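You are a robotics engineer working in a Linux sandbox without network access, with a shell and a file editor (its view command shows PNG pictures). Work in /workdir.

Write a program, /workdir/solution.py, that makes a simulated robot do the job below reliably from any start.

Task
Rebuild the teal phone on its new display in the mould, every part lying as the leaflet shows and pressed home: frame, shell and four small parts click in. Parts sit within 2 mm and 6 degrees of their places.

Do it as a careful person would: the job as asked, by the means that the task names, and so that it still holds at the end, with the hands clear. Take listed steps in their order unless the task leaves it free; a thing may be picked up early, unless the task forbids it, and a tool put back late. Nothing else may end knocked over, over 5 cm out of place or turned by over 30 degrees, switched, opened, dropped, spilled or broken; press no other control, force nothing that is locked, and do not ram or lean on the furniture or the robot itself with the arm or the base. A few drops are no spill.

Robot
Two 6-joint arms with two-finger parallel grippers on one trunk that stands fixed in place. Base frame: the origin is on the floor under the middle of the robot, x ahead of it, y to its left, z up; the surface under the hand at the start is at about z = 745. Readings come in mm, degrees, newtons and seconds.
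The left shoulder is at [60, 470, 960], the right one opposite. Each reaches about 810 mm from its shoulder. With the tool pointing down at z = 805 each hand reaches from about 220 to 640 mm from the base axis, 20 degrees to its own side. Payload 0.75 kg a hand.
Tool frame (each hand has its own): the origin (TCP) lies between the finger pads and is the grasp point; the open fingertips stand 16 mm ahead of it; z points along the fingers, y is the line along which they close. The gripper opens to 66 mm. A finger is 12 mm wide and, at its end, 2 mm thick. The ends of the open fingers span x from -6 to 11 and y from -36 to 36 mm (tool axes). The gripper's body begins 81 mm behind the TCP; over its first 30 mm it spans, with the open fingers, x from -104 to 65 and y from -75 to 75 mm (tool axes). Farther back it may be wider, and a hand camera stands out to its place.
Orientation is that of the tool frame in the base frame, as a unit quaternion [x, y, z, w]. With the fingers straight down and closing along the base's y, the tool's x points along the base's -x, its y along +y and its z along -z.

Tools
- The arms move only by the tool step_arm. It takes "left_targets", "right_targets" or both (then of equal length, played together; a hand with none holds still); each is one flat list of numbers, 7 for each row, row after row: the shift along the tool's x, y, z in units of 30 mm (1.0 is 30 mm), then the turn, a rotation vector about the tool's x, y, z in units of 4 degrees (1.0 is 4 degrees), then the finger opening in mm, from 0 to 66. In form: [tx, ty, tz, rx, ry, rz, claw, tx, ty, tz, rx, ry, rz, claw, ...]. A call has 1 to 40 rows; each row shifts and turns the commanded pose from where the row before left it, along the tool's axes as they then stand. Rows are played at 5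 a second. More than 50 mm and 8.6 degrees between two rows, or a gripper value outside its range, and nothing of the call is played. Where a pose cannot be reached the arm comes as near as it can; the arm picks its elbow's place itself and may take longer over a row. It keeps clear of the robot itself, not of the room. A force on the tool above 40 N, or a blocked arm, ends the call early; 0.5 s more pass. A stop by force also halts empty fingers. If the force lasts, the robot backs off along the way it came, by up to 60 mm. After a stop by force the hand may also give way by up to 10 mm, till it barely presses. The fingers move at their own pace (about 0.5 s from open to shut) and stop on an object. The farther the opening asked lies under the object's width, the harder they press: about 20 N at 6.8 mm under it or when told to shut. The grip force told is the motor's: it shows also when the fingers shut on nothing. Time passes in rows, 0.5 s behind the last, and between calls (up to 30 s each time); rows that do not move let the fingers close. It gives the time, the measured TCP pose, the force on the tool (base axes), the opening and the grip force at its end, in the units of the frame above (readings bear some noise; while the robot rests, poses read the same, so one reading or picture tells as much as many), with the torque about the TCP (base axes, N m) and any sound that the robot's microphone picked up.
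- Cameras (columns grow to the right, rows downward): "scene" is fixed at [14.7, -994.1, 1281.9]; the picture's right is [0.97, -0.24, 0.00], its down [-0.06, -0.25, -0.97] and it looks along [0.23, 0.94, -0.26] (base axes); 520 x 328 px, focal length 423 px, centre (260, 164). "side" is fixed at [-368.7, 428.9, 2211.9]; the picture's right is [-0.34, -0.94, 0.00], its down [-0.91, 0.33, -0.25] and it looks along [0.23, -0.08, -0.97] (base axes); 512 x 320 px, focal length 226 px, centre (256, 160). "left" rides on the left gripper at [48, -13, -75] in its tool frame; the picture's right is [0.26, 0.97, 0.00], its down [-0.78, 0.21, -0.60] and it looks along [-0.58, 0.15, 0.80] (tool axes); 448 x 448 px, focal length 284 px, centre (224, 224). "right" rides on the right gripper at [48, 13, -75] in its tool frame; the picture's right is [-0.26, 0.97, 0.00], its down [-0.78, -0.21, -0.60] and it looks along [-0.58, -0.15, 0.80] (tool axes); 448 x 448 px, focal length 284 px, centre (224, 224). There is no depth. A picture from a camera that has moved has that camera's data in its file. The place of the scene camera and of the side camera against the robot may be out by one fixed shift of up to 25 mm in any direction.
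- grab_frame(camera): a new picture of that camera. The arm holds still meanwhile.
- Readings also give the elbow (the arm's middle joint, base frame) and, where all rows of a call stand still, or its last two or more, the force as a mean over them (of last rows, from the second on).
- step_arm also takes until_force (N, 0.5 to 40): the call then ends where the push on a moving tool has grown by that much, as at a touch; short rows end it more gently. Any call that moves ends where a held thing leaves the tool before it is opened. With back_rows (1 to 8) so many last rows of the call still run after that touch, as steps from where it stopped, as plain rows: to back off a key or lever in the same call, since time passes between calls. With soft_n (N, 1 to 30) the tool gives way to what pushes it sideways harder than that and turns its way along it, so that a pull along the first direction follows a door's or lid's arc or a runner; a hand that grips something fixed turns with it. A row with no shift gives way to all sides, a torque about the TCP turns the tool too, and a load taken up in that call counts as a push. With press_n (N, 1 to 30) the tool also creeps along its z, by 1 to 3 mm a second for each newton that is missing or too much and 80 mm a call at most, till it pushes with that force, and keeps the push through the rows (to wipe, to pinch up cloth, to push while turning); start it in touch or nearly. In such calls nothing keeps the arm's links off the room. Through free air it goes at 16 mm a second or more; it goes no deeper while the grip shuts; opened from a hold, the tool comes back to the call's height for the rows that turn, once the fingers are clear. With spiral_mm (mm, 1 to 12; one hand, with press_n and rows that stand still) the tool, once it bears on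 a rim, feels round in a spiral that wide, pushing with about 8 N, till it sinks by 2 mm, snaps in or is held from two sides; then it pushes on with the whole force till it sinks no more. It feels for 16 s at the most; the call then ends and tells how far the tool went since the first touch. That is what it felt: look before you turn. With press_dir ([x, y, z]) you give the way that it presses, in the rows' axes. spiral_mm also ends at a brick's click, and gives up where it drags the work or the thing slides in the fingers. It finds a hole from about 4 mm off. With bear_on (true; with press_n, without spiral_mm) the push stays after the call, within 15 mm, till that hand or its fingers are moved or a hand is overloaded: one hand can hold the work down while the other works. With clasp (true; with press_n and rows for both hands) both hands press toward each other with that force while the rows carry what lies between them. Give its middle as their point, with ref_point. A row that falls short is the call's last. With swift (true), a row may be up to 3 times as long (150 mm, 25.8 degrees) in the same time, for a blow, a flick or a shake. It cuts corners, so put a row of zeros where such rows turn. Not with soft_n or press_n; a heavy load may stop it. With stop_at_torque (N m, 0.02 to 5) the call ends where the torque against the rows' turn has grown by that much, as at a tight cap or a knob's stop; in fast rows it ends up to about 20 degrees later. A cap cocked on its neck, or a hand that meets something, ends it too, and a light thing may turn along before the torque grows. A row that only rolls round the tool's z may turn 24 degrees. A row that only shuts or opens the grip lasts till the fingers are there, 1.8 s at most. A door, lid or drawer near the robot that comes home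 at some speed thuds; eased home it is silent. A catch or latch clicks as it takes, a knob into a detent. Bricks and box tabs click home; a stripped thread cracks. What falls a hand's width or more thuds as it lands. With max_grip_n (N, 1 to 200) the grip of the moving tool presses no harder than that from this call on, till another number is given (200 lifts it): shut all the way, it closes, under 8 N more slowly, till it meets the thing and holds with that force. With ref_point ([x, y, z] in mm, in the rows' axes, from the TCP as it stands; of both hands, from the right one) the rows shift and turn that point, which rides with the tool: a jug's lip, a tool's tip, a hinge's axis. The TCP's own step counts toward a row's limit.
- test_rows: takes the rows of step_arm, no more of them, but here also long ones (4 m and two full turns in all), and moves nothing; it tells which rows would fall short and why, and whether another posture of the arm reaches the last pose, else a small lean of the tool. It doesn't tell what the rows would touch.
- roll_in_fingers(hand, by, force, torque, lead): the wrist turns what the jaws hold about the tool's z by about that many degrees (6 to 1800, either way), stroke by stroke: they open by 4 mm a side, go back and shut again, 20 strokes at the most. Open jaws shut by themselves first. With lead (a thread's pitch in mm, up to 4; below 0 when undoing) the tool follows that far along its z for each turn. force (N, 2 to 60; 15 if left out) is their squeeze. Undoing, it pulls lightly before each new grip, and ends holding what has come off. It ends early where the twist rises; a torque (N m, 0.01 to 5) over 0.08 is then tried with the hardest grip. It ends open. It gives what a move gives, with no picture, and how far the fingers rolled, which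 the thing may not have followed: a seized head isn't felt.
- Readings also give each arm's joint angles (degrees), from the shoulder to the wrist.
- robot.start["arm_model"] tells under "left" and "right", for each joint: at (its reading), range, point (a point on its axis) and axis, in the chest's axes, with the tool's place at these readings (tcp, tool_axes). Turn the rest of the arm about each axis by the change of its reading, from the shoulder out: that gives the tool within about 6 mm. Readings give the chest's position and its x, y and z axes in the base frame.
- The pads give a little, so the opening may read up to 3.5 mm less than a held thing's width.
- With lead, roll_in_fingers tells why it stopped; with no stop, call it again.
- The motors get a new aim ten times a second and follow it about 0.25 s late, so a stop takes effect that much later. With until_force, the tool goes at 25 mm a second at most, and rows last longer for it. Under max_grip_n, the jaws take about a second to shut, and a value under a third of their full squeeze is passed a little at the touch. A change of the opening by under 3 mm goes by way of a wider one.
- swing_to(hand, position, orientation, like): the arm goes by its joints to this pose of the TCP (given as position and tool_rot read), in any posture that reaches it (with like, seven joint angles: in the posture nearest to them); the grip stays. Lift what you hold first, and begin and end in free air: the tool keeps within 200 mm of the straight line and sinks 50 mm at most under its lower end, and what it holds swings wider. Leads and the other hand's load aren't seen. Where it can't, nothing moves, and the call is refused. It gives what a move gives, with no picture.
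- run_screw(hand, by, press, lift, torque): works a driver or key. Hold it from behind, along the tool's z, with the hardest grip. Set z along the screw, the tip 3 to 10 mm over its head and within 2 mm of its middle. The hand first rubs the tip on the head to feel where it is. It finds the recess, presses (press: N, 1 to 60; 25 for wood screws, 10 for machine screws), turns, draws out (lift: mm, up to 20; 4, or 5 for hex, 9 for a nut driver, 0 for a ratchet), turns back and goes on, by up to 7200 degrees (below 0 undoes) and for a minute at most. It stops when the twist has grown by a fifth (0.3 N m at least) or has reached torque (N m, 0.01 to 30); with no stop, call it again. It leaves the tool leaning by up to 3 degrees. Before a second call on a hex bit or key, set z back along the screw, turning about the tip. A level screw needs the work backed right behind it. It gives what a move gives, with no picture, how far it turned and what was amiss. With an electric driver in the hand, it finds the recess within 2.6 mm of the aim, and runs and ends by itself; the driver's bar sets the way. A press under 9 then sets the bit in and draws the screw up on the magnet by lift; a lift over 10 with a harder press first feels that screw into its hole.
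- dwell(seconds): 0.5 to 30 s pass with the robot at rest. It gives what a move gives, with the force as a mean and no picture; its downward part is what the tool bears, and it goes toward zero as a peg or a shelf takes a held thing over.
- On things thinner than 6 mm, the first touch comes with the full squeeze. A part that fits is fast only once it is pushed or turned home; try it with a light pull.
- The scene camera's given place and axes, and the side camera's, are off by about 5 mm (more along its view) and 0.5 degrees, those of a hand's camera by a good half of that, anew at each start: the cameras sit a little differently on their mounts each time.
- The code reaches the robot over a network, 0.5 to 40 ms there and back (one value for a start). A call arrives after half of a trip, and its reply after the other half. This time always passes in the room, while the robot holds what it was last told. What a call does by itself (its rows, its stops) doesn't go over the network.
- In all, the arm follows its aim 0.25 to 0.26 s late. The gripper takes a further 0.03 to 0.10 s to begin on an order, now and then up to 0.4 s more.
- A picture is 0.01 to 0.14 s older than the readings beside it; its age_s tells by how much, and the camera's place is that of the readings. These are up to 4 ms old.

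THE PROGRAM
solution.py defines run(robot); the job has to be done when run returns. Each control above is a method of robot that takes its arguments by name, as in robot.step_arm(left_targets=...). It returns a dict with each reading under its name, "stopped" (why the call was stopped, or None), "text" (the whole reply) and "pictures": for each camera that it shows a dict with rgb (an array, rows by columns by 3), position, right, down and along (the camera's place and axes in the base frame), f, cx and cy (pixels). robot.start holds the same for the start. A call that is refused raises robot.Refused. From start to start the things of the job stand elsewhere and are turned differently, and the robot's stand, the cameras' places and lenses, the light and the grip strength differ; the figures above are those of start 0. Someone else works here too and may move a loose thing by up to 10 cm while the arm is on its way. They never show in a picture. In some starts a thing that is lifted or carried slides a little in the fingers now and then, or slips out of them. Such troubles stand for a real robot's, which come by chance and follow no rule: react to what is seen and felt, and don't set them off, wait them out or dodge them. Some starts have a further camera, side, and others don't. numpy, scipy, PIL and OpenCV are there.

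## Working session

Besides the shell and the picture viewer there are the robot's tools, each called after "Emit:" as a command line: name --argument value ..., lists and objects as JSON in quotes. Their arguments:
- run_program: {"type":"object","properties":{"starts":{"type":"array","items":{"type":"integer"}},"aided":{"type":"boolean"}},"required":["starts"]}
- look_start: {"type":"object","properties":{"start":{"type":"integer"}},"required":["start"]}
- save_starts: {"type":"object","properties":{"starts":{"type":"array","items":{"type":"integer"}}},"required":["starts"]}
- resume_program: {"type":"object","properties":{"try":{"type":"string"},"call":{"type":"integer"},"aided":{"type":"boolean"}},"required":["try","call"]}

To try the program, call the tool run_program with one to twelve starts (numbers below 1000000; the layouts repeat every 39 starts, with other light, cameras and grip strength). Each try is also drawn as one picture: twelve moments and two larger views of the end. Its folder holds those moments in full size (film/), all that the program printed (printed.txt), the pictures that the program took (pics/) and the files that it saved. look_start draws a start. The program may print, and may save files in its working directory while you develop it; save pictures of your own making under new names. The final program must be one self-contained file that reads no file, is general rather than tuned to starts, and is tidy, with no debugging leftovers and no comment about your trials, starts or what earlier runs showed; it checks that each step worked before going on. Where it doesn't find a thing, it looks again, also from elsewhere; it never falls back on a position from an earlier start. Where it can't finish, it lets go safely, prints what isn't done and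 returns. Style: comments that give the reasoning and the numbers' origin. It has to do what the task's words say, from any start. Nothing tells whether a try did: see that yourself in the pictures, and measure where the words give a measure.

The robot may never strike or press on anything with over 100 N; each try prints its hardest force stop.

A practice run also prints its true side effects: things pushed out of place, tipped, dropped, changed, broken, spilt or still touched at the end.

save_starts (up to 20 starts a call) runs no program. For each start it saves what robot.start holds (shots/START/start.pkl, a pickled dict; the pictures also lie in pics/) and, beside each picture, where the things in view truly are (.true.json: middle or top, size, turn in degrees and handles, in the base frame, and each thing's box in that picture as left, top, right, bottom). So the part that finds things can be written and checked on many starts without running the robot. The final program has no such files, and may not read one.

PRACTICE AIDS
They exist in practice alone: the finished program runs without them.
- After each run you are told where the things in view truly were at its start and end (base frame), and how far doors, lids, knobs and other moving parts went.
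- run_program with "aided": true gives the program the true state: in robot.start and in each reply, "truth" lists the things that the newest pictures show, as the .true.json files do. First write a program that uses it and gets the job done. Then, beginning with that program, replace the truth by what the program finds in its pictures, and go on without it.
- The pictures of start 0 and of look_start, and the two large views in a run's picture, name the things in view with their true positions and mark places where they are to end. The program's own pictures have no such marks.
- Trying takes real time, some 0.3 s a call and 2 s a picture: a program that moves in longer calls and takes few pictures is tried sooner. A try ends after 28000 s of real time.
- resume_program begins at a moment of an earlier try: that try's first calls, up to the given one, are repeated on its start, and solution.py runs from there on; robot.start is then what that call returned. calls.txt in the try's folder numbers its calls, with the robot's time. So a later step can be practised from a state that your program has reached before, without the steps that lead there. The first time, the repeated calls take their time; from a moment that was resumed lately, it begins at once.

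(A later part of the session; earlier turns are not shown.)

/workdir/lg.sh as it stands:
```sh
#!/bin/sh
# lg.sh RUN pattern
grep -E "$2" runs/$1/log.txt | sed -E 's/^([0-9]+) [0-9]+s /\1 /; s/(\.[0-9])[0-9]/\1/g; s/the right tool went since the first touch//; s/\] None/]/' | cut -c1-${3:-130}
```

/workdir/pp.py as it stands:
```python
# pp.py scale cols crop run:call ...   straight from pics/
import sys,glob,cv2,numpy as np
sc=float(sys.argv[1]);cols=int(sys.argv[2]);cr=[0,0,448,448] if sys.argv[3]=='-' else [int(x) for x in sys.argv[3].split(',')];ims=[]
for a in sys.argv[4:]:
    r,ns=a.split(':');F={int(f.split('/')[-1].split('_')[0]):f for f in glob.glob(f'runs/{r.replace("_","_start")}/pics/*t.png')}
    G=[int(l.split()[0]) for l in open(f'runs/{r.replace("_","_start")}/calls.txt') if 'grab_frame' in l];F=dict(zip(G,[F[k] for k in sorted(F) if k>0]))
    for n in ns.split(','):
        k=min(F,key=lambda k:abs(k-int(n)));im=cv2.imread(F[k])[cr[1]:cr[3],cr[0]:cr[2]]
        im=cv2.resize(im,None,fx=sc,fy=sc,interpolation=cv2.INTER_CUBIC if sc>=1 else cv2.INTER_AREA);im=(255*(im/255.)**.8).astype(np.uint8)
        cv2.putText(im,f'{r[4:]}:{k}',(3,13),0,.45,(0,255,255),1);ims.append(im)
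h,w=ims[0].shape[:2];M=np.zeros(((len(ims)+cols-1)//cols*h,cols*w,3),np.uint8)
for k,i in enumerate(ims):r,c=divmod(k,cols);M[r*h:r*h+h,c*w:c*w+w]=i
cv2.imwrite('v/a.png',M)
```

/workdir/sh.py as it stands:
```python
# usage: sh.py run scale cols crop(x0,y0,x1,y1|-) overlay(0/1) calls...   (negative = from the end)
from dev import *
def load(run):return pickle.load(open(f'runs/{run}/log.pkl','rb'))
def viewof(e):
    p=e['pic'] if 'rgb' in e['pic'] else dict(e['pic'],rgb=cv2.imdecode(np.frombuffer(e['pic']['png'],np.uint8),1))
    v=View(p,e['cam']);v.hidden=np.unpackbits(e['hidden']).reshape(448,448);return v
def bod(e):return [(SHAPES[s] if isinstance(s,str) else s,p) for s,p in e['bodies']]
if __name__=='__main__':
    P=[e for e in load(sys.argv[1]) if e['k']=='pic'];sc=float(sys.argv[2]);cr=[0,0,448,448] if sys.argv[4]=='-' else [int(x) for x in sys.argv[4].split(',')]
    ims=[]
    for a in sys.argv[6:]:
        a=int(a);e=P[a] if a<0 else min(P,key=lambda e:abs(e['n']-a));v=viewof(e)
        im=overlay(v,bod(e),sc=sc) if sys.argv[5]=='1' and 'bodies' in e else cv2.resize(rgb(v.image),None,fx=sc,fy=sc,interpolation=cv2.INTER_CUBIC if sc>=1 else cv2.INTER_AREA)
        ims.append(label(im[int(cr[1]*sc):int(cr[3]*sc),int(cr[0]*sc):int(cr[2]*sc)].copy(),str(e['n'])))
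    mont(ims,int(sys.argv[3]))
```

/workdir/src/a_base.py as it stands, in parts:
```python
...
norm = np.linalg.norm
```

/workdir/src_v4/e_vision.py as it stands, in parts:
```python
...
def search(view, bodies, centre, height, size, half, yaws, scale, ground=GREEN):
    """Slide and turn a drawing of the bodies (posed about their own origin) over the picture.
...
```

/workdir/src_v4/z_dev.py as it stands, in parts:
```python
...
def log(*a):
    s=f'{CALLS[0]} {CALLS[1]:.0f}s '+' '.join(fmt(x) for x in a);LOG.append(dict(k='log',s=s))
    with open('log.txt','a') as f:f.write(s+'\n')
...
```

View /workdir/v/a.png

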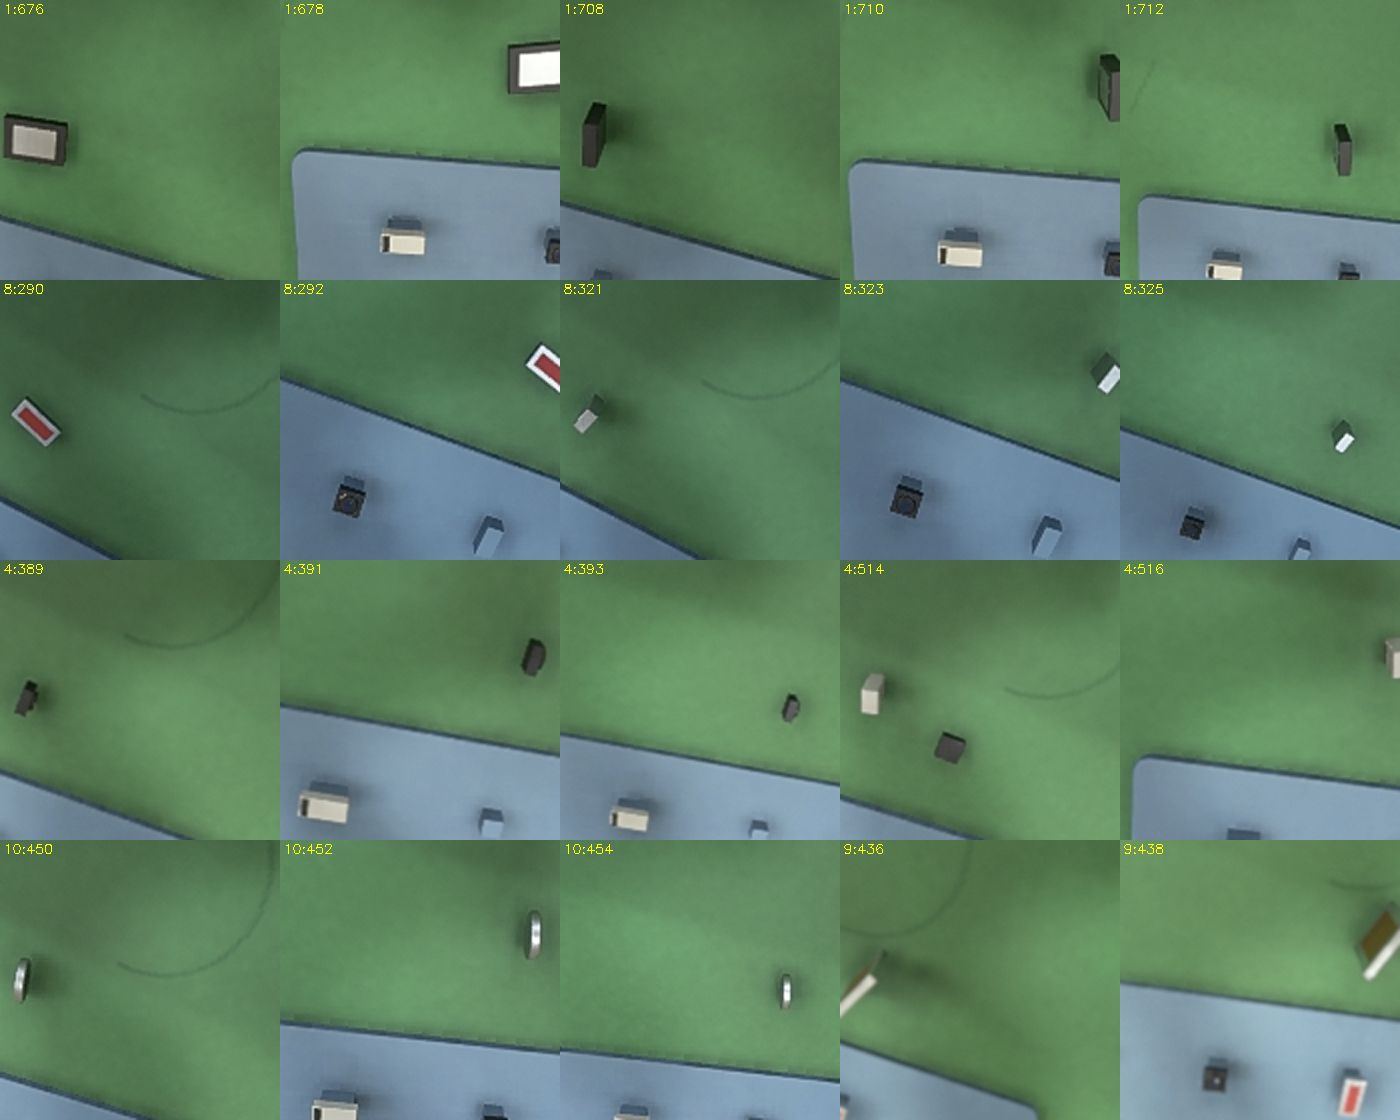

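```bash
cd /workdir; cat > cl.py <<'E'
import re,sys,glob,numpy as np
for f in sorted(sum((glob.glob(f'runs/{r}_*/log.txt') for r in sys.argv[1:]),[])):
    L=open(f).read().split('\n');T=None
    for i,l in enumerate(L):
        w=l.split()
        if len(w)>3 and w[2]=='guess':
            m=re.search(r'T \[(.*?)\] yaw (\S+) tilt (\S+)',l);T=m and (np.array(m[1].split(','),float),m[3]);G=getattr(sys,'G',{});G[w[0],w[3]]=G.get((w[0],w[3]),[])+[float(w[4])];sys.G=G;last=(w[0],w[3])
        if len(w)>3 and w[2]=='close' and T:
            p=np.array(re.search(r'\[(.*?)\]',l)[1].split(),float);m=L[i+1].split();d=np.linalg.norm(p[:2]-T[0][:2])
            print('TRUE ' if d<16 else 'false',f[5:-8].replace('_start',':'),w[0],w[3],'first',max(sys.G[last]),'close',w[4],'tilt',w[-1][:-3],'/',T[1],'share',m[4],m[5],'z',p[2],'ACC' if 'STRAY' in L[i+2] else '')
E
python3 cl.py 031 | sort -k1,1 -k8,8n
```

```text
TRUE  031:46 323 vib first 2.22 close 2.20 tilt 90 / 90 share 0.62 25 z 749.8 
TRUE  031:4 123 display first 2.13 close 2.56 tilt 0 / 0 share 0.81 473 z 757.7 
TRUE  031:42 321 vib first 1.71 close 3.33 tilt 68 / 90 share 0.55 22 z 754.4 ACC
TRUE  031:1 479 vib first 3.37 close 3.79 tilt 90 / 90 share 0.60 24 z 747.3 ACC
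TRUE  031:42 370 vib first 6.09 close 4.94 tilt 87 / 90 share 0.62 25 z 747.9 ACC
TRUE  031:4 135 display first 4.29 close 4.95 tilt 0 / 0 share 0.81 468 z 757.7 ACC
TRUE  031:4 720 jack first 3.89 close 6.22 tilt 77 / 90 share 0.41 13 z 750.4 ACC
TRUE  031:4 569 jack first 1.93 close 6.43 tilt 94 / 90 share 0.97 31 z 750.5 ACC
TRUE  031:42 409 vib first 4.81 close 8.30 tilt 0 / 0 share 1.00 80 z 742.4 ACC
TRUE  031:8 738 charge first 4.09 close 8.61 tilt 179 / 166 share 0.87 104 z 751.9 ACC
TRUE  031:4 651 jack first 6.04 close 8.71 tilt 81 / 90 share 0.62 20 z 750.4 ACC
TRUE  031:4 765 jack first 5.83 close 9.13 tilt 89 / 90 share 0.62 20 z 750.6 ACC
TRUE  031:8 656 charge first 10.99 close 9.87 tilt 163 / 152 share 0.05 6 z 758.1 ACC
TRUE  031:12 763 speaker first 5.16 close 9.88 tilt 12 / 14 share 0.81 132 z 770.9 ACC
TRUE  031:42 1527 batt first 5.13 close 10.48 tilt 0 / 2 share 0.77 164 z 767.3 ACC
TRUE  031:1 518 vib first 6.23 close 10.50 tilt 0 / 0 share 1.00 80 z 743.3 ACC
TRUE  031:1 367 vib first 7.65 close 13.53 tilt 180 / 180 share 1.00 48 z 747.1 ACC
TRUE  031:8 830 charge first 8.8 close 13.58 tilt 0 / 0 share 0.64 192 z 743.2 ACC
TRUE  031:8 857 charge first 9.71 close 13.68 tilt 0 / 0 share 0.75 215 z 742.9 ACC
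TRUE  031:4 356 selfie first 14.22 close 16.84 tilt 179 / 0 share 0.96 54 z 747.5 ACC
TRUE  031:1 202 frame first 13.74 close 18.02 tilt 10 / 10 share 0.90 801 z 755.9 ACC
TRUE  031:9 403 shield first 11.4 close 18.60 tilt 179 / 180 share 0.82 99 z 746.7 ACC
TRUE  031:42 464 vib first 16.7 close 19.34 tilt 0 / 0 share 1.00 80 z 742.1 ACC
TRUE  031:4 608 jack first 12.29 close 19.37 tilt 179 / 180 share 0.98 63 z 747.7 ACC
TRUE  031:29 1164 shell first 12.76 close 19.47 tilt 3 / 6 share 0.62 234 z 760.2 ACC
TRUE  031:10 414 glass first 16.48 close 19.73 tilt 179 / 0 share 0.45 29 z 747.3 ACC
TRUE  031:8 793 charge first 15.86 close 20.77 tilt 173 / 163 share 0.50 60 z 746.4 ACC
TRUE  031:42 1624 shell first 13.35 close 20.90 tilt 5 / 7 share 0.88 266 z 758.8 ACC
TRUE  031:46 791 speaker first 15.32 close 21.14 tilt 180 / 0 share 0.70 76 z 747.2 ACC
TRUE  031:1 322 vib first 17.22 close 21.52 tilt 133 / 180 share 0.28 11 z 749.6 ACC
TRUE  031:31 1171 glass first 21.72 close 21.71 tilt 0 / 0 share 0.60 72 z 748.2 ACC
TRUE  031:1 674 speaker first 16.6 close 22.62 tilt 180 / 0 share 0.68 73 z 747.5 ACC
TRUE  031:1 546 vib first 18.23 close 22.84 tilt 1 / 0 share 1.00 80 z 743.5 ACC
TRUE  031:8 288 ear first 18.83 close 22.93 tilt 179 / 0 share 0.96 65 z 747.1 ACC
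TRUE  031:46 282 vib first 18.89 close 23.00 tilt 179 / 0 share 0.77 37 z 749.4 ACC
TRUE  031:9 363 shield first 17.36 close 23.68 tilt 180 / 0 share 0.93 112 z 746.0 ACC
TRUE  031:1 435 vib first 19.29 close 25.13 tilt 179 / 180 share 1.00 48 z 747.1 ACC
TRUE  031:4 479 jack first 18.82 close 25.36 tilt 179 / 0 share 0.91 58 z 747.1 ACC
TRUE  031:29 137 display first 23.07 close 28.51 tilt 0 / 0 share 0.87 528 z 745.2 ACC
TRUE  031:31 951 batt first 32.21 close 38.41 tilt 0 / 0 share 0.84 191 z 748.4 ACC
false 031:9 458 shield first 3.69 close -3.18 tilt 105 / 90 share 0.00 0 z 757.3 
false 031:9 454 shield first 4.23 close -1.61 tilt 106 / 90 share 0.01 1 z 753.5 
false 031:1 726 speaker first 2.07 close -1.55 tilt 90 / 90 share 0.08 5 z 752.9 
false 031:9 450 shield first 4.79 close -0.35 tilt 180 / 90 share 0.00 0 z 746.9 
false 031:8 339 ear first 1.5 close -0.13 tilt 4 / 90 share 0.26 30 z 761.4 
false 031:4 423 selfie first 1.23 close 1.71 tilt 26 / 90 share 0.15 7 z 767.6 
false 031:4 565 jack first 2.33 close 2.86 tilt 122 / 90 share 0.12 4 z 751.3 
false 031:8 383 ear first 3.27 close 4.18 tilt 0 / 90 share 0.03 3 z 754.9 ACC
false 031:8 347 ear first 3.66 close 4.64 tilt 0 / 90 share 0.03 3 z 755.2 ACC
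false 031:8 697 charge first 6.29 close 4.88 tilt 0 / 166 share 0.07 21 z 761.1 ACC
false 031:46 335 vib first 3.27 close 4.90 tilt 67 / 90 share 0.00 0 z 749.3 ACC
false 031:4 520 jack first 5.93 close 5.42 tilt 90 / 90 share 0.03 1 z 749.9 ACC
false 031:10 464 glass first 5.89 close 7.66 tilt 180 / 90 share 0.00 0 z 746.4 ACC
false 031:46 839 speaker first 6.6 close 9.04 tilt 0 / 90 share 0.00 0 z 743.0 ACC
false 031:1 746 speaker first 10.32 close 13.09 tilt 0 / 90 share 0.00 0 z 743.5 ACC
false 031:8 413 ear first 18.82 close 23.82 tilt 1 / 90 share 0.08 9 z 742.6 ACC
```

```bash
cd /workdir; awk '$1>=1180 && $1<=1199' runs/031_start26/log.txt | cut -c1-130; grep -hE "sight mould" runs/031_start{12,29,31,42,45}/log.txt | cut -c1-60 | tail -22; python3 pp.py 1 3 - 031_26:1190,1192,1194
```

```text
1180 1292s TEXT ['left hand out of reach, approached as far as the arm can: row 7 (row 7: joint 2 at its end (1 is at the shoulder
1180 1292s slid [8.40 48.7] [10.0 -10.5 6.50] 0.00
1181 1294s TEXT ['left hand out of reach, approached as far as the arm can: row 3 (row 3: joint 2 at its end (1 is at the shoulder
1181 1294s slid [8.90 47.4] [9.80 -11.0 8.30] 0.00
1182 1296s TEXT ['left hand out of reach, approached as far as the arm can: row 3 (row 3: joint 2 at its end (1 is at the shoulder
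1190 1310s sight mould 0.36 [795.4 126.8 745.0] -84.00
1192 1314s sight mould 0.30 [540.4 400.8 745.0] -156.00
1194 1317s sight mould 0.24 [687.4 212.8 745.0] -124.00
1196 1322s sight mould 0.40 [796.4 318.8 745.0] -116.00
1196 1322s fix mould 16 0.24 55 [6.48 1.30 0.01 0.00 -0.01 -0.44] sd [1.05 1.73 0.39 0.16 0.15 0.35]
1198 1325s sight mould 0.36 [795.4 126.8 745.0] -84.00
1198 1325s TROUBLE bring the mould was not found
44 50s sight mould 0.74 [509.0 99.0 745.0] -92.00
71 86s sight mould 0.78 [288.0 -38.0 745.0] -84.00
229 226s sight mould 0.79 [284.2 -27.5 745.0] -84.00
1236 1535s sight mould 0.68 [508.0 96.5 745.0] -92.00
45 50s sight mould 0.82 [509.0 159.0 745.0] -92.00
71 83s sight mould 0.81 [282.0 -41.0 745.0] -92.00
309 355s sight mould 0.79 [287.5 -46.9 745.0] -92.00
1344 1752s sight mould 0.70 [509.8 146.1 745.0] -92.00
45 53s sight mould 0.75 [500.0 84.0 745.0] -92.00
72 86s sight mould 0.78 [294.0 -41.0 745.0] -84.00
249 238s sight mould 0.77 [303.6 -23.7 745.0] -84.00
1302 1580s sight mould 0.66 [503.2 79.6 745.0] -92.00
45 50s sight mould 0.75 [512.0 102.0 745.0] -92.00
72 85s sight mould 0.79 [300.0 -35.0 745.0] -92.00
95 107s sight mould 0.79 [300.0 -38.0 745.0] -92.00
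278 275s sight mould 0.77 [296.7 -35.7 745.0] -92.00
1828 2716s sight mould 0.70 [507.9 90.3 745.0] -92.00
45 51s sight mould 0.74 [506.0 90.0 745.0] -92.00
70 83s sight mould 0.79 [297.0 -38.0 745.0] -84.00
230 224s sight mould 0.80 [294.9 -17.4 745.0] -84.00
1223 1364s sight mould 0.67 [503.1 83.3 745.0] -92.00
```

View /workdir/v/a.png

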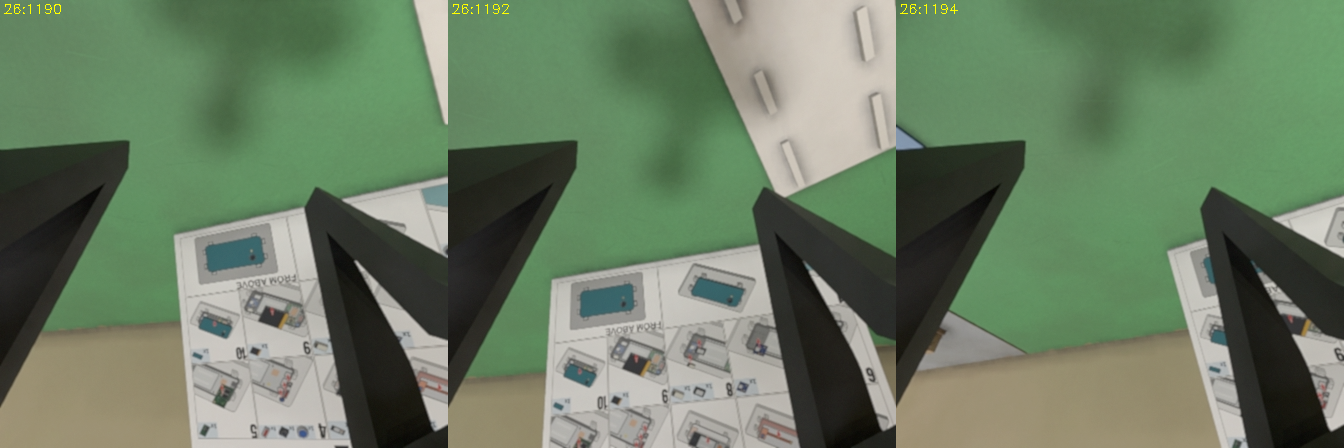

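```bash
cd /workdir; awk '$1>=1160 && $1<=1183' runs/031_start26/log.txt | cut -c1-230; grep -hE " slide |slid " runs/031_start{12,29,31,42,45,46,1,4,10}/log.txt | cut -c1-80 | grep -A1 "slide mould" | grep -v '^--' | paste - -; python3 pp.py 1 3 - 031_26:1164,1166,1168
```

```text
1164 1241s fix mould 5 0.83 122 [0.14 -0.07 -0.11 0.35 0.21 0.22] sd [0.09 0.15 0.10 0.10 0.08 0.07]
1166 1249s fix mould 5 0.90 238 [0.09 -0.57 -0.36 -0.30 0.47 -0.00] sd [0.07 0.05 0.09 0.06 0.08 0.03]
1166 1249s phone 0.59 [0.09 0.22 -0.01 0.00 0.00 0.18]
1166 1249s measure glass 1.00 120 [0.05 0.06 -0.54 1.38 2.75 0.00]
1166 1249s INSPECT glass 1.00 [0.05 0.06 -0.54 1.38 2.75 0.00] 0.18 -0.22 T [304.0, -5.0, 778.0] yaw -96.0 tilt 0 [777.0, 780.0]
1166 1249s DONE glass
1169 1262s fix mould 9 0.78 119 [-1.09 -0.21 0.22 -0.26 -0.34 -0.02] sd [0.10 0.08 0.08 0.07 0.08 0.06]
1176 1276s slide mould -40 12.70 0.00
1178 1287s TEXT ['left hand out of reach, approached as far as the arm can: row 38 (row 38: joint 2 at its end (1 is at the shoulder); short by 7.0 mm and 0.0 degrees)'] None
1179 1289s slid [9.58 51.5] [-11.5 3.00 6.00] 0.00
1180 1292s TEXT ['left hand out of reach, approached as far as the arm can: row 7 (row 7: joint 2 at its end (1 is at the shoulder); short by 2.0 mm and 0.0 degrees)'] None
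1180 1292s slid [8.40 48.7] [10.0 -10.5 6.50] 0.00
1181 1294s TEXT ['left hand out of reach, approached as far as the arm can: row 3 (row 3: joint 2 at its end (1 is at the shoulder); short by 1.0 mm and 0.0 degrees)'] None
1181 1294s slid [8.90 47.4] [9.80 -11.0 8.30] 0.00
1182 1296s TEXT ['left hand out of reach, approached as far as the arm can: row 3 (row 3: joint 2 at its end (1 is at the shoulder); short by 3.0 mm and 0.0 degrees)'] None
60 64s slide mould 0 -0.32 43.50	62 73s slid [-22.1 -5.59] [0.60 7.80 5.00] 43.50
1224 1500s slide mould -5 -1.47 58.50	1226 1510s slid [20.7 25.9] [-13.2 3.00 6.80] 58.60
61 64s slide mould 0 -1.42 43.90	63 74s slid [-25.7 -11.0] [0.50 11.7 5.60] 43.90
1333 1719s slide mould 0 0.15 58.10	1335 1731s slid [14.6 26.9] [-12.2 1.10 4.60] 58.10
62 68s slide mould 0 0.20 43.70	64 76s slid [-28.8 -9.72] [2.20 8.80 5.20] 43.70
1291 1550s slide mould -5 -0.23 58.40	1293 1560s slid [22.6 25.6] [-10.9 1.80 5.60] 58.40
61 64s slide mould 0 -0.15 43.90	63 72s slid [-12.0 -2.50] [-2.90 11.6 6.30] 43.90
87 98s slide mould 0 -1.10 44.10	89 101s slid [-11.3 -1.88] [4.70 -3.20 5.90] 44.10
1817 2686s slide mould -5 0.26 58.30	1819 2696s slid [11.7 16.3] [-13.3 5.30 5.10] 58.30
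60 65s slide mould 0 0.23 43.80	62 73s slid [-28.0 -8.53] [1.00 10.4 5.10] 43.80
1212 1332s slide mould -5 -0.38 58.50	1214 1342s slid [22.5 26.6] [-13.4 3.80 4.60] 58.50
62 68s slide mould 0 0.29 43.80	64 77s slid [-23.0 -7.61] [-0.50 13.7 3.40] 43.80
1219 1670s slide mould -5 -2.93 57.90	1221 1681s slid [20.3 25.4] [-12.8 3.30 2.90] 57.90
58 66s slide mould 0 0.15 43.90	61 76s slid [-23.3 -6.99] [2.20 7.40 4.70] 43.90
1012 1691s slide mould 0 -0.10 58.40	1015 1705s slid [13.1 24.9] [-12.7 1.00 3.80] 58.40
61 66s slide mould 0 -0.75 43.70	63 74s slid [-17.2 -5.76] [-1.90 13.8 3.80] 43.70
779 1774s slide mould -5 -0.10 58.10	781 1784s slid [20.9 25.9] [-13.5 3.50 3.60] 58.20
58 63s slide mould 0 0.16 43.70	60 72s slid [-16.9 -6.05] [-1.50 12.2 3.90] 43.70
996 1182s slide mould -5 -0.65 58.70	998 1193s slid [21.9 28.8] [-12.4 1.10 4.40] 58.50
```

View /workdir/v/a.png

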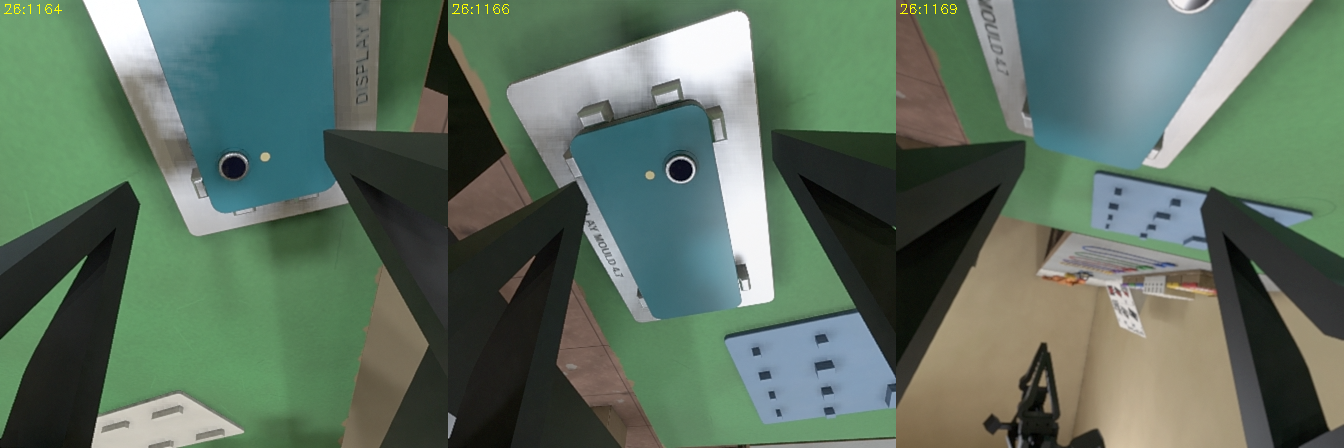

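```bash
cd /workdir; cat al.py; grep -h "slide mould" runs/030_start26/log.txt runs/031_start26/log.txt runs/02[7-9]_start26/log.txt; python3 al.py 031_26 1167 1178; echo;  python3 al.py 031_26 70 84
```

```text
# al.py run a b : arm log between calls
from sh import *
L=load(sys.argv[1].replace('_','_start'));a,b=int(sys.argv[2]),int(sys.argv[3])
class R:start={'chest position':[0,0,959.9]}
for e in L:
    if e['k']=='arm' and a<=e['n']<=b:
        A=Arm.__new__(Arm);A.shoulder=np.array([60,-470 if e['h']=='right' else 470,959.9])
        print(e['n'],np.round(carry(e['tool'],TIP),1),'F',e['F'],'op',e['op'],e['ff'],'lag',np.round(A.joints(e['cmd'])-A.joints(e['pose']),2))
    if e['k']=='truth' and a<=e['n']<=b and len(sys.argv)>4:
        print(e['n'],[(t['name'][-7:],t['centre'],t['tilt']) for t in e['things'] if any(k in t['name'] for k in sys.argv[4:])])
60 66s slide mould -35 1.06 43.90
1572 1492s slide mould -40 0.24 58.70
81 86s slide mould -35 1.01 43.70
1176 1276s slide mould -40 12.70 0.00
58 66s slide mould -35 0.92 43.80
56 61s slide mould -35 1.23 43.90
58 65s slide mould -35 1.28 43.70
1167 [ 328.8 -420.3  932.9] F [ 5.7  2.  -0.6] op 66.2 0.0 lag [-0.03 -1.14 -0.06 -0.03  0.38  0.01]
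1168 [306.7 -45.1 809.2] F [ 0.9 -0.8  2.4] op 65.5 0.1 lag [ 0.22  0.21 -0.59 -0.2   0.15  0.37]
1170 [304.1 -43.5 793.7] F [ 0.2 -0.1  2. ] op 65.5 0.1 lag [-0.24 -0.28 -0.14  0.49 -0.21 -0.46]
1171 [300.9 -42.9 786.9] F [0.2 0.  2.3] op 65.5 0.1 lag [-0.16 -0.29 -0.03 -0.06 -0.36 -0.17]
1172 [300.2 -42.2 783.1] F [ 0.4 -0.5  2.8] op 65.5 0.1 lag [-0.23 -0.28 -0.09  0.33 -0.32 -0.63]
1173 [299.1 -42.8 780.3] F [ 0.6 -0.1  2.8] op 65.5 0.0 lag [-0.15 -0.23 -0.03  0.63 -0.02 -0.5 ]
1174 [298.6 -42.9 779.5] F [0.1 0.6 6.1] op 65.6 0.0 lag [-0.3  -0.04  0.19  0.43 -0.37 -0.09]
1175 [298.3 -42.5 779. ] F [-0.2 -0.3  0.8] op 65.5 0.2 lag [ 0.05 -1.19 -0.38 -0.18 -0.01  0.6 ]
1176 [299.6 -44.2 782.4] F [ 1.6 -4.  -1.4] op 0.0 17.5 lag [ 0.01 -0.98 -0.06 -0.95 -0.12  0.99]
1177 [299.7 -44.2 782.3] F [ 0.7 -0.5  0.7] op 0.0 18.0 lag [-0.04 -0.99 -0.2   0.37 -0.14 -0.35]
1178 [603.8 105.6 746.6] F [-12.6   3.1   4.1] op 0.0 17.5 lag [ 5.28 -7.88  6.87 -0.07  3.09  3.21]

71 [615.7 188.  789.4] F [-11.    3.3   2.3] op 57.8 0.0 lag [-0.1  -0.5  -0.6  -0.74 -0.31  0.36]
72 [615.  185.9 783.8] F [1.6 0.1 1.1] op 57.8 0.0 lag [-0.16 -0.82  0.76 -0.39 -0.8   0.34]
73 [612.6 186.4 777.7] F [ 2.3 -0.4  2.1] op 57.8 0.1 lag [-0.24 -0.66 -0.   -0.22 -0.33  0.01]
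74 [612.5 184.9 775.9] F [ 0.8 -0.8  2.8] op 57.8 0.1 lag [-0.27 -0.6   0.29 -0.24 -0.59  0.02]
75 [611.6 183.9 771.6] F [2.5 0.  2.6] op 57.8 0.1 lag [-0.23 -0.68  0.39 -0.25 -0.58  0.08]
76 [610.7 183.8 767.6] F [1.2 0.4 2.3] op 57.8 0.0 lag [-0.25 -0.71  0.43 -0.26 -0.6   0.06]
77 [609.9 182.7 764.5] F [ 1.7 -0.3  2.2] op 57.8 0.0 lag [-0.2  -0.73  0.53 -0.29 -0.63  0.17]
78 [609.  183.2 762.4] F [ 3.9 -0.8  3.8] op 58.1 0.1 lag [-0.26 -0.62  0.16 -0.09 -0.48  0.14]
79 [609.1 183.1 762.4] F [2.4 0.7 5.7] op 58.2 0.1 lag [-0.31 -0.63  0.35 -0.07 -0.72  0.22]
80 [608.8 183.6 762.6] F [-3.9  0.5 -1.4] op 58.0 0.0 lag [ 0.02 -1.41 -0.52 -0.2  -0.04  0.02]
81 [608.9 183.7 762.6] F [-0.3 -1.  -0.4] op 43.7 25.0 lag [ 0.03 -1.33 -0.66 -0.23  0.12  0.06]
82 [608.9 183.6 762.6] F [-5.5  1.4  1.8] op 43.7 24.7 lag [ 0.04 -1.34 -0.65 -0.24  0.12  0.07]
83 [315.1 -25.2 763.4] F [6.9 2.6 5.7] op 43.7 24.7 lag [-2.12 -4.14  3.5   1.65  0.95 -0.9 ]
84 [315.1 -25.2 763.4] F [6.7 2.5 7.2] op 43.7 24.8 lag [-2.12 -4.14  3.5   1.65  0.95 -0.9 ]
```

```bash
cd /workdir; ./lg.sh 031_start42 "at part ear|gripped|at lead ear|down|relaxed|seen|opened|INSPECT|AGAIN|grasp|SLID" 120 | awk '$1>=670 && $1<=1010'; echo;  ./lg.sh 031_start29 "at part ear|gripped|at lead ear|down|relaxed|seen|opened|INSPECT|AGAIN|grasp|SLID" 120 | awk '$1>=470 && $1<=600'
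```

```text
683 at part ear [0.4 -0.1 -0.2 0.1 0.3 0.0] 0.3 -3.9
685 gripped -0.6 [-0.5 0.1 -0.5]
717 at lead ear [0.1 -0.5 0.7] 1.2
719 down [-0.3 -0.2 0.3] 3.7
720 relaxed [0.0 -0.5 0.4] -2.3
721 seen [-0.2 -0.5 -0.0] T [294.0, 21.0, 773.0] yaw -88.0 tilt 1 [771.0, 775.0]
722 opened 7.2
728 INSPECT ear 0.7 [-0.0 -1.5 0.6 -5.8 -3.4 1.2] 1.6 1.4 T [294.0, 21.0, 773.0] yaw -88.0 tilt 6 [770.0, 775.0]
728 AGAIN ear [0.0 0.0]
728 grasp ear [0.0 0.0 1.7] -90.0 6.6 18.6 True None
744 at part ear [0.5 -0.8 -0.2 0.0 0.1 0.0] -0.4 -2.1
746 gripped -0.2 [-0.4 0.2 -0.0]
762 at lead ear [-0.2 -0.8 0.6] 0.4
764 down [-0.2 -0.9 -0.0] 3.5
765 relaxed [0.0 -1.1 0.1] -2.1
766 seen [-0.0 -0.6 -0.0] T [293.0, 21.0, 773.0] yaw -88.0 tilt 7 [770.0, 775.0]
767 opened 7.1
774 INSPECT ear 0.8 [0.0 -2.1 0.8 -5.3 -4.7 0.8] 2.2 1.7 T [293.0, 21.0, 773.0] yaw -89.0 tilt 7 [770.0, 776.0]
774 AGAIN ear [0.0 0.0]
774 grasp ear [0.0 0.0 1.7] -90.0 6.6 18.6 True None
789 at part ear [0.5 -0.1 0.7 -0.0 0.1 -0.2] -0.2 -3.7
791 gripped -0.1 [-0.8 0.2 -0.1]
798 SLID ear
806 at lead ear [0.6 0.0 0.2] -0.3
810 down [-0.0 0.1 -0.2] 3.2
811 relaxed [0.2 -0.2 0.6] -3.3
812 seen [0.1 -0.3 0.4] T [294.0, 21.0, 774.0] yaw -88.0 tilt 7 [771.0, 776.0]
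813 opened 7.1
819 INSPECT ear 0.7 [-0.1 -1.7 0.8 -5.7 -3.7 1.1] 1.8 1.6 T [294.0, 21.0, 773.0] yaw -88.0 tilt 7 [770.0, 775.0]
819 AGAIN ear [0.0 0.0]
819 grasp ear [0.0 0.0 1.7] -90.0 6.6 18.6 True None
834 at part ear [0.8 -0.8 -0.3 0.1 0.0 -0.3] -0.6 -4.0
836 gripped -0.5 [-0.4 0.2 0.0]
850 at lead ear [0.4 0.3 1.2] 0.5
852 down [0.0 0.3 0.3] 3.4
853 relaxed [0.1 0.2 0.5] -3.1
854 seen [0.0 -0.6 0.6] T [294.0, 21.0, 774.0] yaw -88.0 tilt 7 [771.0, 776.0]
866 at lead ear [0.3 -0.6 0.3] 0.3
868 down [-0.0 -0.8 0.0] 2.6
869 relaxed [0.7 -1.0 0.4] -3.0
870 seen [0.0 -0.8 0.6] T [293.0, 21.0, 774.0] yaw -88.0 tilt 7 [771.0, 776.0]
883 at lead ear [0.1 -0.3 0.2] 0.9
884 down [-0.0 -0.3 0.1] 3.3
885 relaxed [0.1 -0.4 1.1] -3.7
886 seen [0.0 -0.1 0.9] T [294.0, 21.0, 774.0] yaw -88.0 tilt 7 [771.0, 776.0]
887 opened 7.4
894 INSPECT ear 0.8 [-0.0 -1.0 0.7 -3.9 -4.3 0.6] 1.0 1.4 T [294.0, 21.0, 773.0] yaw -89.0 tilt 6 [770.0, 775.0]
894 AGAIN ear [0.0 0.6]
894 grasp ear [0.0 0.0 1.7] -90.0 6.6 18.6 True None
909 at part ear [-0.1 0.0 0.4 -0.3 0.2 -0.0] -0.2 -3.9
911 gripped -0.1 [-0.4 0.1 -0.1]
925 at lead ear [0.3 0.2 1.3] -0.8
927 down [-0.1 0.1 0.4] 2.7
928 relaxed [0.2 -0.0 0.4] -2.4
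929 seen [0.1 1.3 1.1] T [296.0, 20.0, 774.0] yaw -88.0 tilt 5 [772.0, 777.0]
940 at lead ear [0.2 -0.7 0.5] -0.4
943 down [-0.0 -0.8 -0.5] 2.7
944 relaxed [0.2 -0.6 -0.8] -4.7
945 seen [0.3 -0.1 -0.7] T [295.0, 20.0, 773.0] yaw -88.0 tilt 4 [770.0, 775.0]
946 opened 6.6
953 INSPECT ear 0.7 [0.3 -0.7 0.8 -4.0 -1.9 0.6] 0.8 1.4 T [294.0, 20.0, 773.0] yaw -88.0 tilt 6 [770.0, 775.0]
953 AGAIN ear [-0.1 0.7]
953 grasp ear [0.0 0.0 1.7] -90.0 6.6 18.6 True None
968 at part ear [0.3 -0.5 -0.8 -0.0 0.0 -0.0] 0.1 -3.5
970 gripped -0.6 [-0.2 0.6 -0.1]
985 at lead ear [0.4 -0.1 0.5] 0.1
987 down [0.4 -0.3 -1.2] 0.9
988 relaxed [0.8 -0.6 -1.4] -2.9
989 seen [-0.0 -0.1 -1.4] T [295.0, 21.0, 772.0] yaw -89.0 tilt 0 [770.0, 774.0]
990 opened 7.3
997 INSPECT ear 0.8 [-0.0 -0.3 0.1 0.2 -0.2 0.4] 0.3 0.2 T [295.0, 21.0, 772.0] yaw -89.0 tilt 0 [770.0, 774.0]
997 grasp main [0.0 0.0 -0.6] -0.0 50.1 62.1 True None

470 opened 7.2
477 INSPECT selfie 0.5 [0.3 -0.3 -0.5 1.4 -5.0 -0.9] 0.4 -0.0 T [266.0, 11.0, 773.0] yaw -92.0 tilt 0 [770.0, 775.0]
477 grasp ear [0.0 0.0 1.7] -90.0 6.6 18.6 True None
499 at part ear [-0.5 -0.0 -0.4 -0.0 0.2 -0.1] 0.4 -4.0
501 gripped -0.1 [0.6 0.1 -0.1]
531 at lead ear [-0.2 0.1 1.2] 1.5
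532 down [-0.3 0.1 1.0] 2.6
533 relaxed [-0.3 0.1 1.0] -3.0
534 seen [-0.1 0.6 0.2] T [284.0, 12.0, 773.0] yaw -90.0 tilt 7 [770.0, 775.0]
535 opened 6.9
542 INSPECT ear 0.8 [-0.3 1.1 0.8 7.0 0.2 -0.4] 1.2 1.6 T [284.0, 12.0, 773.0] yaw -90.0 tilt 6 [770.0, 775.0]
542 AGAIN ear [0.1 -0.7]
542 grasp ear [0.0 0.0 1.7] -90.0 6.6 18.6 True None
558 at part ear [0.7 -0.4 0.9 0.3 -0.0 -0.6] -0.8 -3.4
560 gripped -0.1 [-1.0 -1.7 0.1]
575 at lead ear [-0.0 -0.0 1.3] 1.2
576 down [-0.0 -0.0 1.1] 2.7
577 relaxed [-0.1 -0.0 1.2] -3.0
578 seen [0.2 -0.1 0.5] T [282.0, 11.0, 773.0] yaw -89.0 tilt 6 [770.0, 775.0]
579 opened 6.7
586 INSPECT ear 0.8 [-0.3 -0.3 0.1 -0.1 2.8 0.6] 0.4 0.2 T [283.0, 12.0, 772.0] yaw -90.0 tilt 0 [770.0, 774.0]
586 grasp main [0.0 0.0 -0.6] -0.0 50.1 62.1 True None
```

```bash
cd /workdir; for p in display frame vib selfie ear main shield cam charge speaker jack batt shell glass; do for s in 12 26 29 31 42 45; do grep "INSPECT $p" runs/031_start$s/log.txt | sed -E 's/^[0-9]+ [0-9]+s INSPECT //; s/T \[.*, ([0-9]+)\.0\] yaw .* tilt ([0-9]+).*/z\1 t\2/; s/(\.[0-9])[0-9]([] ])/\1\2/g' | sed "s/^/$s /"; done; done | cut -c1-80 | paste - - | expand -t 66 | cut -c1-140
```

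```text
12 display 0.7 [0.3 0.2 0.1 0.1 -0.1 -0.0] 0.3 0.3 z768 t0        26 display 0.6 [0.2 0.0 -0.2 0.0 -0.2 -0.1] 0.3 0.0 z768 t0
29 display 0.7 [-0.0 -0.3 -0.1 0.2 0.1 -0.0] 0.4 0.0 z768 t0      31 display 0.7 [0.5 0.1 0.0 0.1 0.0 0.0] 0.6 0.2 z768 t0
42 display 0.7 [0.7 -0.1 -0.0 0.3 0.1 -0.0] 0.7 0.3 z768 t0       45 display 0.7 [-0.0 0.0 0.0 0.0 0.0 0.2] 0.3 0.1 z768 t0
12 frame 0.7 [-0.6 -0.3 -0.3 0.3 -0.5 -0.0] 0.6 0.3 z771 t0       26 frame 0.8 [-0.5 -0.0 -0.7 -0.3 -0.0 -0.0] 0.5 -0.6 z771 t0
29 frame 0.8 [-0.6 0.8 0.5 0.5 -0.1 0.1] 1.0 1.0 z773 t0          29 frame 0.8 [-0.6 0.4 -0.5 0.4 -0.1 0.0] 0.6 -0.1 z771 t0
31 frame 0.8 [-0.7 -0.2 -0.3 0.2 -0.2 0.0] 0.7 0.0 z771 t0        42 frame 0.8 [-1.1 -0.1 0.6 0.3 -0.2 0.2] 1.3 1.0 z773 t0
42 frame 0.8 [-1.4 -0.1 -0.5 0.2 -0.0 -0.0] 1.4 -0.3 z771 t0      45 frame 0.7 [-0.8 -0.0 -0.4 0.3 -0.4 -0.0] 0.8 0.2 z771 t0
12 vib 0.9 [-0.3 0.0 -0.5 -0.8 1.8 0.0] 0.3 -0.4 z772 t0          26 vib 0.9 [0.0 -0.2 -0.5 -0.3 3.6 0.0] 0.2 -0.3 z772 t0
29 vib 0.8 [-0.2 0.1 -0.4 0.1 1.1 -0.0] 0.2 -0.3 z772 t0          31 vib 0.9 [-0.1 0.1 -0.5 -2.5 2.8 0.0] 0.3 -0.3 z772 t0
42 vib 0.9 [-0.8 -0.1 0.3 -2.3 10.6 0.0] 0.8 1.1 z773 t13         42 vib 0.7 [0.2 -0.1 0.4 -0.2 -1.0 -0.0] 0.2 0.5 z773 t12
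45 vib 0.9 [-0.2 0.2 -0.3 2.4 3.4 0.0] 0.2 -0.0 z772 t0           12 selfie 0.5 [-0.0 -0.3 -0.4 0.9 -0.8 1.3] 0.5 -0.3 z773 t0
26 selfie 0.6 [0.8 -0.3 -1.1 0.4 -9.4 0.3] 0.8 -0.4 z773 t0       29 selfie 0.5 [0.3 -0.3 -0.5 1.4 -5.0 -0.9] 0.4 -0.0 z773 t0
31 selfie 0.6 [-0.1 -0.3 -0.4 -2.4 1.0 0.9] 0.4 -0.2 z773 t0      42 selfie 0.5 [0.2 -0.5 -0.7 1.4 -3.5 -0.4] 0.6 -0.3 z773 t0
45 selfie 0.7 [-0.2 -0.0 -0.3 0.8 4.9 -0.5] 0.3 0.1 z773 t0       12 ear 0.8 [-0.5 0.1 0.1 0.1 3.3 0.3] 0.6 0.3 z772 t0
26 ear 0.9 [0.2 -0.3 -0.0 -0.7 -2.2 0.7] 0.3 0.2 z772 t0          29 ear 0.8 [-0.3 1.1 0.8 7.0 0.2 -0.4] 1.2 1.6 z773 t6
29 ear 0.8 [-0.3 -0.3 0.1 -0.1 2.8 0.6] 0.4 0.2 z772 t0           31 ear 0.8 [0.2 -0.2 0.1 -0.0 0.7 0.2] 0.2 0.1 z772 t0
42 ear 0.7 [-0.0 -1.5 0.6 -5.8 -3.4 1.2] 1.6 1.4 z773 t6          42 ear 0.8 [0.0 -2.1 0.8 -5.3 -4.7 0.8] 2.2 1.7 z773 t7
42 ear 0.7 [-0.1 -1.7 0.8 -5.7 -3.7 1.1] 1.8 1.6 z773 t7          42 ear 0.8 [-0.0 -1.0 0.7 -3.9 -4.3 0.6] 1.0 1.4 z773 t6
42 ear 0.7 [0.3 -0.7 0.8 -4.0 -1.9 0.6] 0.8 1.4 z773 t6           42 ear 0.8 [-0.0 -0.3 0.1 0.2 -0.2 0.4] 0.3 0.2 z772 t0
45 ear 0.9 [-0.4 -0.3 0.1 -0.7 8.3 0.2] 0.5 0.7 z772 t0           12 main 0.8 [-0.4 0.1 -0.1 -0.3 -0.2 0.0] 0.4 0.1 z772 t0
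26 main 0.9 [0.0 0.2 -0.1 -0.2 -0.4 -0.2] 0.3 0.0 z772 t0         29 main 0.8 [-0.3 -0.2 -0.2 -0.8 -0.1 0.4] 0.5 0.2 z772 t0
31 main 0.8 [0.1 0.0 -0.0 0.0 -0.1 0.2] 0.2 0.0 z772 t0           42 main 0.8 [0.0 0.2 -0.0 -0.5 -0.4 -0.4] 0.4 0.3 z772 t0
45 main 0.9 [-0.2 0.4 0.2 -0.3 0.2 -0.7] 0.6 0.4 z772 t0          12 shield 0.9 [0.0 -0.6 1.3 -1.1 0.2 -0.1] 0.6 1.6 z774 t0
26 shield 0.9 [0.0 0.5 1.1 -0.7 -0.3 -0.3] 0.6 1.3 z774 t0        26 shield 0.9 [0.0 0.1 -0.1 -0.6 -0.7 -0.3] 0.1 0.1 z772 t0
29 shield 0.9 [-0.2 0.8 1.0 -0.2 0.3 -0.5] 0.8 1.1 z774 t0        29 shield 0.9 [0.0 0.5 -0.2 -0.4 0.0 -0.5] 0.6 -0.1 z772 t0
31 shield 0.9 [-0.3 0.5 0.9 -0.4 -0.5 1.2] 0.7 1.1 z774 t0        31 shield 0.9 [-0.0 0.0 -0.1 -0.3 -0.6 1.1] 0.3 0.0 z772 t0
42 shield 0.9 [-0.1 0.3 1.0 0.1 0.2 -0.7] 0.4 1.1 z774 t0         42 shield 0.9 [-0.0 0.0 -0.2 0.1 0.2 -0.8] 0.2 -0.1 z772 t0
45 shield 0.9 [-0.4 0.0 1.1 -0.4 -0.9 -0.3] 0.5 1.4 z774 t0       45 shield 0.9 [-0.1 -0.0 -0.0 -0.8 -0.7 -0.6] 0.3 0.2 z772 t0
12 cam 0.6 [0.1 -0.5 -0.5 -3.9 -1.8 0.4] 0.5 0.0 z773 t0          26 cam 0.7 [0.3 -0.2 -0.2 -1.6 -1.4 0.8] 0.4 0.0 z773 t0
29 cam 0.7 [0.3 -0.4 -0.5 -2.8 -0.0 1.0] 0.5 -0.2 z773 t0         31 cam 0.7 [0.1 -0.0 -0.3 -1.6 -0.2 0.0] 0.1 -0.1 z773 t0
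42 cam 0.6 [0.1 -0.0 -0.0 -0.4 0.2 1.1] 0.2 -0.0 z773 t0          45 cam 0.8 [0.0 -0.4 1.1 -0.0 -2.3 -0.1] 0.4 1.4 z775 t0
45 cam 0.7 [0.1 -0.5 -0.3 -5.8 -2.1 -0.7] 0.6 0.4 z773 t0         12 charge 0.8 [0.0 -0.3 -0.3 0.1 0.5 0.0] 0.3 -0.1 z772 t0
26 charge 0.9 [0.1 0.2 -0.3 0.2 0.4 -0.0] 0.2 -0.1 z772 t0        29 charge 0.8 [0.1 0.4 -0.1 -1.0 0.7 1.7] 0.8 0.1 z772 t0
31 charge 0.9 [0.0 0.2 -0.5 -0.9 0.6 1.1] 0.5 -0.2 z772 t0        42 charge 0.8 [0.4 -0.4 -0.2 1.3 -0.0 0.2] 0.5 0.0 z772 t0
45 charge 0.9 [0.0 -0.0 -0.3 -0.3 -0.1 0.2] 0.1 -0.2 z772 t0      12 speaker 0.7 [0.2 0.1 -0.2 0.3 -0.5 -0.0] 0.2 -0.1 z773 t0
26 speaker 0.8 [0.1 -0.1 -0.0 -0.8 -0.2 0.0] 0.1 0.0 z773 t0      29 speaker 0.8 [-0.0 -0.0 -0.2 -0.3 -0.2 0.1] 0.0 -0.1 z773 t0
31 speaker 0.7 [0.0 0.1 -0.0 -0.0 -0.3 0.3] 0.2 0.0 z773 t0       42 speaker 0.7 [0.2 0.0 -0.2 0.6 -0.6 0.0] 0.2 -0.0 z773 t0
45 speaker 0.9 [-0.3 0.0 0.1 -0.8 -0.4 -0.1] 0.4 0.3 z773 t0      12 jack 0.8 [-0.0 0.1 0.2 0.5 -0.6 2.1] 0.3 0.3 z772 t0
26 jack 0.8 [-0.0 0.0 0.3 1.0 -1.3 0.3] 0.1 0.5 z772 t0           29 jack 0.7 [-0.4 0.0 0.1 0.5 -0.5 -1.5] 0.6 0.2 z772 t0
31 jack 0.8 [0.0 -0.1 0.5 -0.1 -1.3 1.6] 0.2 0.7 z772 t0          42 jack 0.7 [-0.2 0.7 0.2 1.1 -0.7 0.8] 0.8 0.3 z772 t0
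45 jack 0.8 [-0.2 -0.2 -0.0 0.4 -0.9 0.9] 0.3 0.0 z772 t0         12 batt 0.7 [-0.4 0.2 -0.5 -0.4 0.6 0.2] 0.5 -0.0 z773 t0
26 batt 0.8 [-0.1 -0.0 -0.9 -0.0 1.8 -0.3] 0.3 -0.0 z773 t0       29 batt 0.7 [-0.1 -0.1 0.2 -0.3 -1.3 0.1] 0.3 1.0 z773 t0
29 batt 0.7 [-0.1 -0.2 0.0 -0.8 -1.1 -0.1] 0.3 0.8 z773 t0        31 batt 0.8 [-0.2 -0.2 -0.9 0.1 2.3 -0.2] 0.3 0.2 z773 t0
42 batt 0.7 [-0.1 -0.0 0.3 0.8 -1.2 0.0] 0.2 1.1 z773 t0          42 batt 0.8 [-1.5 -0.1 0.0 -0.1 3.1 -0.6] 1.8 1.5 z773 t2
42 batt 0.8 [-0.1 -0.4 -1.3 -0.2 2.9 -0.0] 0.4 0.1 z773 t0        45 batt 0.8 [-1.0 0.0 -0.9 -0.8 1.5 -0.2] 1.1 0.1 z773 t0
12 shell 0.6 [-0.4 -0.0 -0.1 0.6 -0.5 -0.2] 0.5 0.7 z774 t0       26 shell 0.6 [-0.3 -0.2 -0.9 0.0 -0.3 -0.3] 0.5 -0.6 z774 t0
29 shell 0.6 [0.4 0.2 -0.7 0.1 -0.4 -0.0] 0.4 -0.1 z774 t0        31 shell 0.6 [0.2 0.1 -0.3 0.2 -0.6 0.2] 0.3 0.4 z774 t0
42 shell 0.6 [0.2 0.2 -0.6 0.5 -0.6 -0.2] 0.5 0.2 z774 t0         42 shell 0.6 [0.1 0.2 -0.6 0.5 -0.6 -0.2] 0.4 0.3 z774 t0
45 shell 0.6 [-0.0 0.1 -0.4 0.4 -0.8 -0.3] 0.5 0.6 z774 t0        12 glass 0.9 [0.0 0.2 0.8 0.7 2.0 -0.0] 0.2 1.1 z779 t0
12 glass 1.0 [-0.0 -0.0 -0.3 0.9 2.2 -0.0] 0.0 -0.0 z778 t0       12 glass 1.0 [-0.1 -0.0 -0.2 0.6 2.2 -0.0] 0.1 0.0 z778 t0
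26 glass 1.0 [0.0 0.0 -0.5 1.3 2.7 0.0] 0.1 -0.2 z778 t0          29 glass 1.0 [0.0 -0.0 -0.5 0.1 2.2 -0.0] 0.1 -0.3 z778 t0
31 glass 1.0 [-0.3 -0.0 -0.7 0.7 2.9 -0.0] 0.3 -0.4 z778 t0       42 glass 0.9 [0.0 -0.0 -0.5 -0.2 2.7 0.0] 0.1 -0.2 z778 t0
45 glass 1.0 [-0.3 0.0 -0.6 1.0 4.3 0.0] 0.3 -0.1 z778 t0         
```

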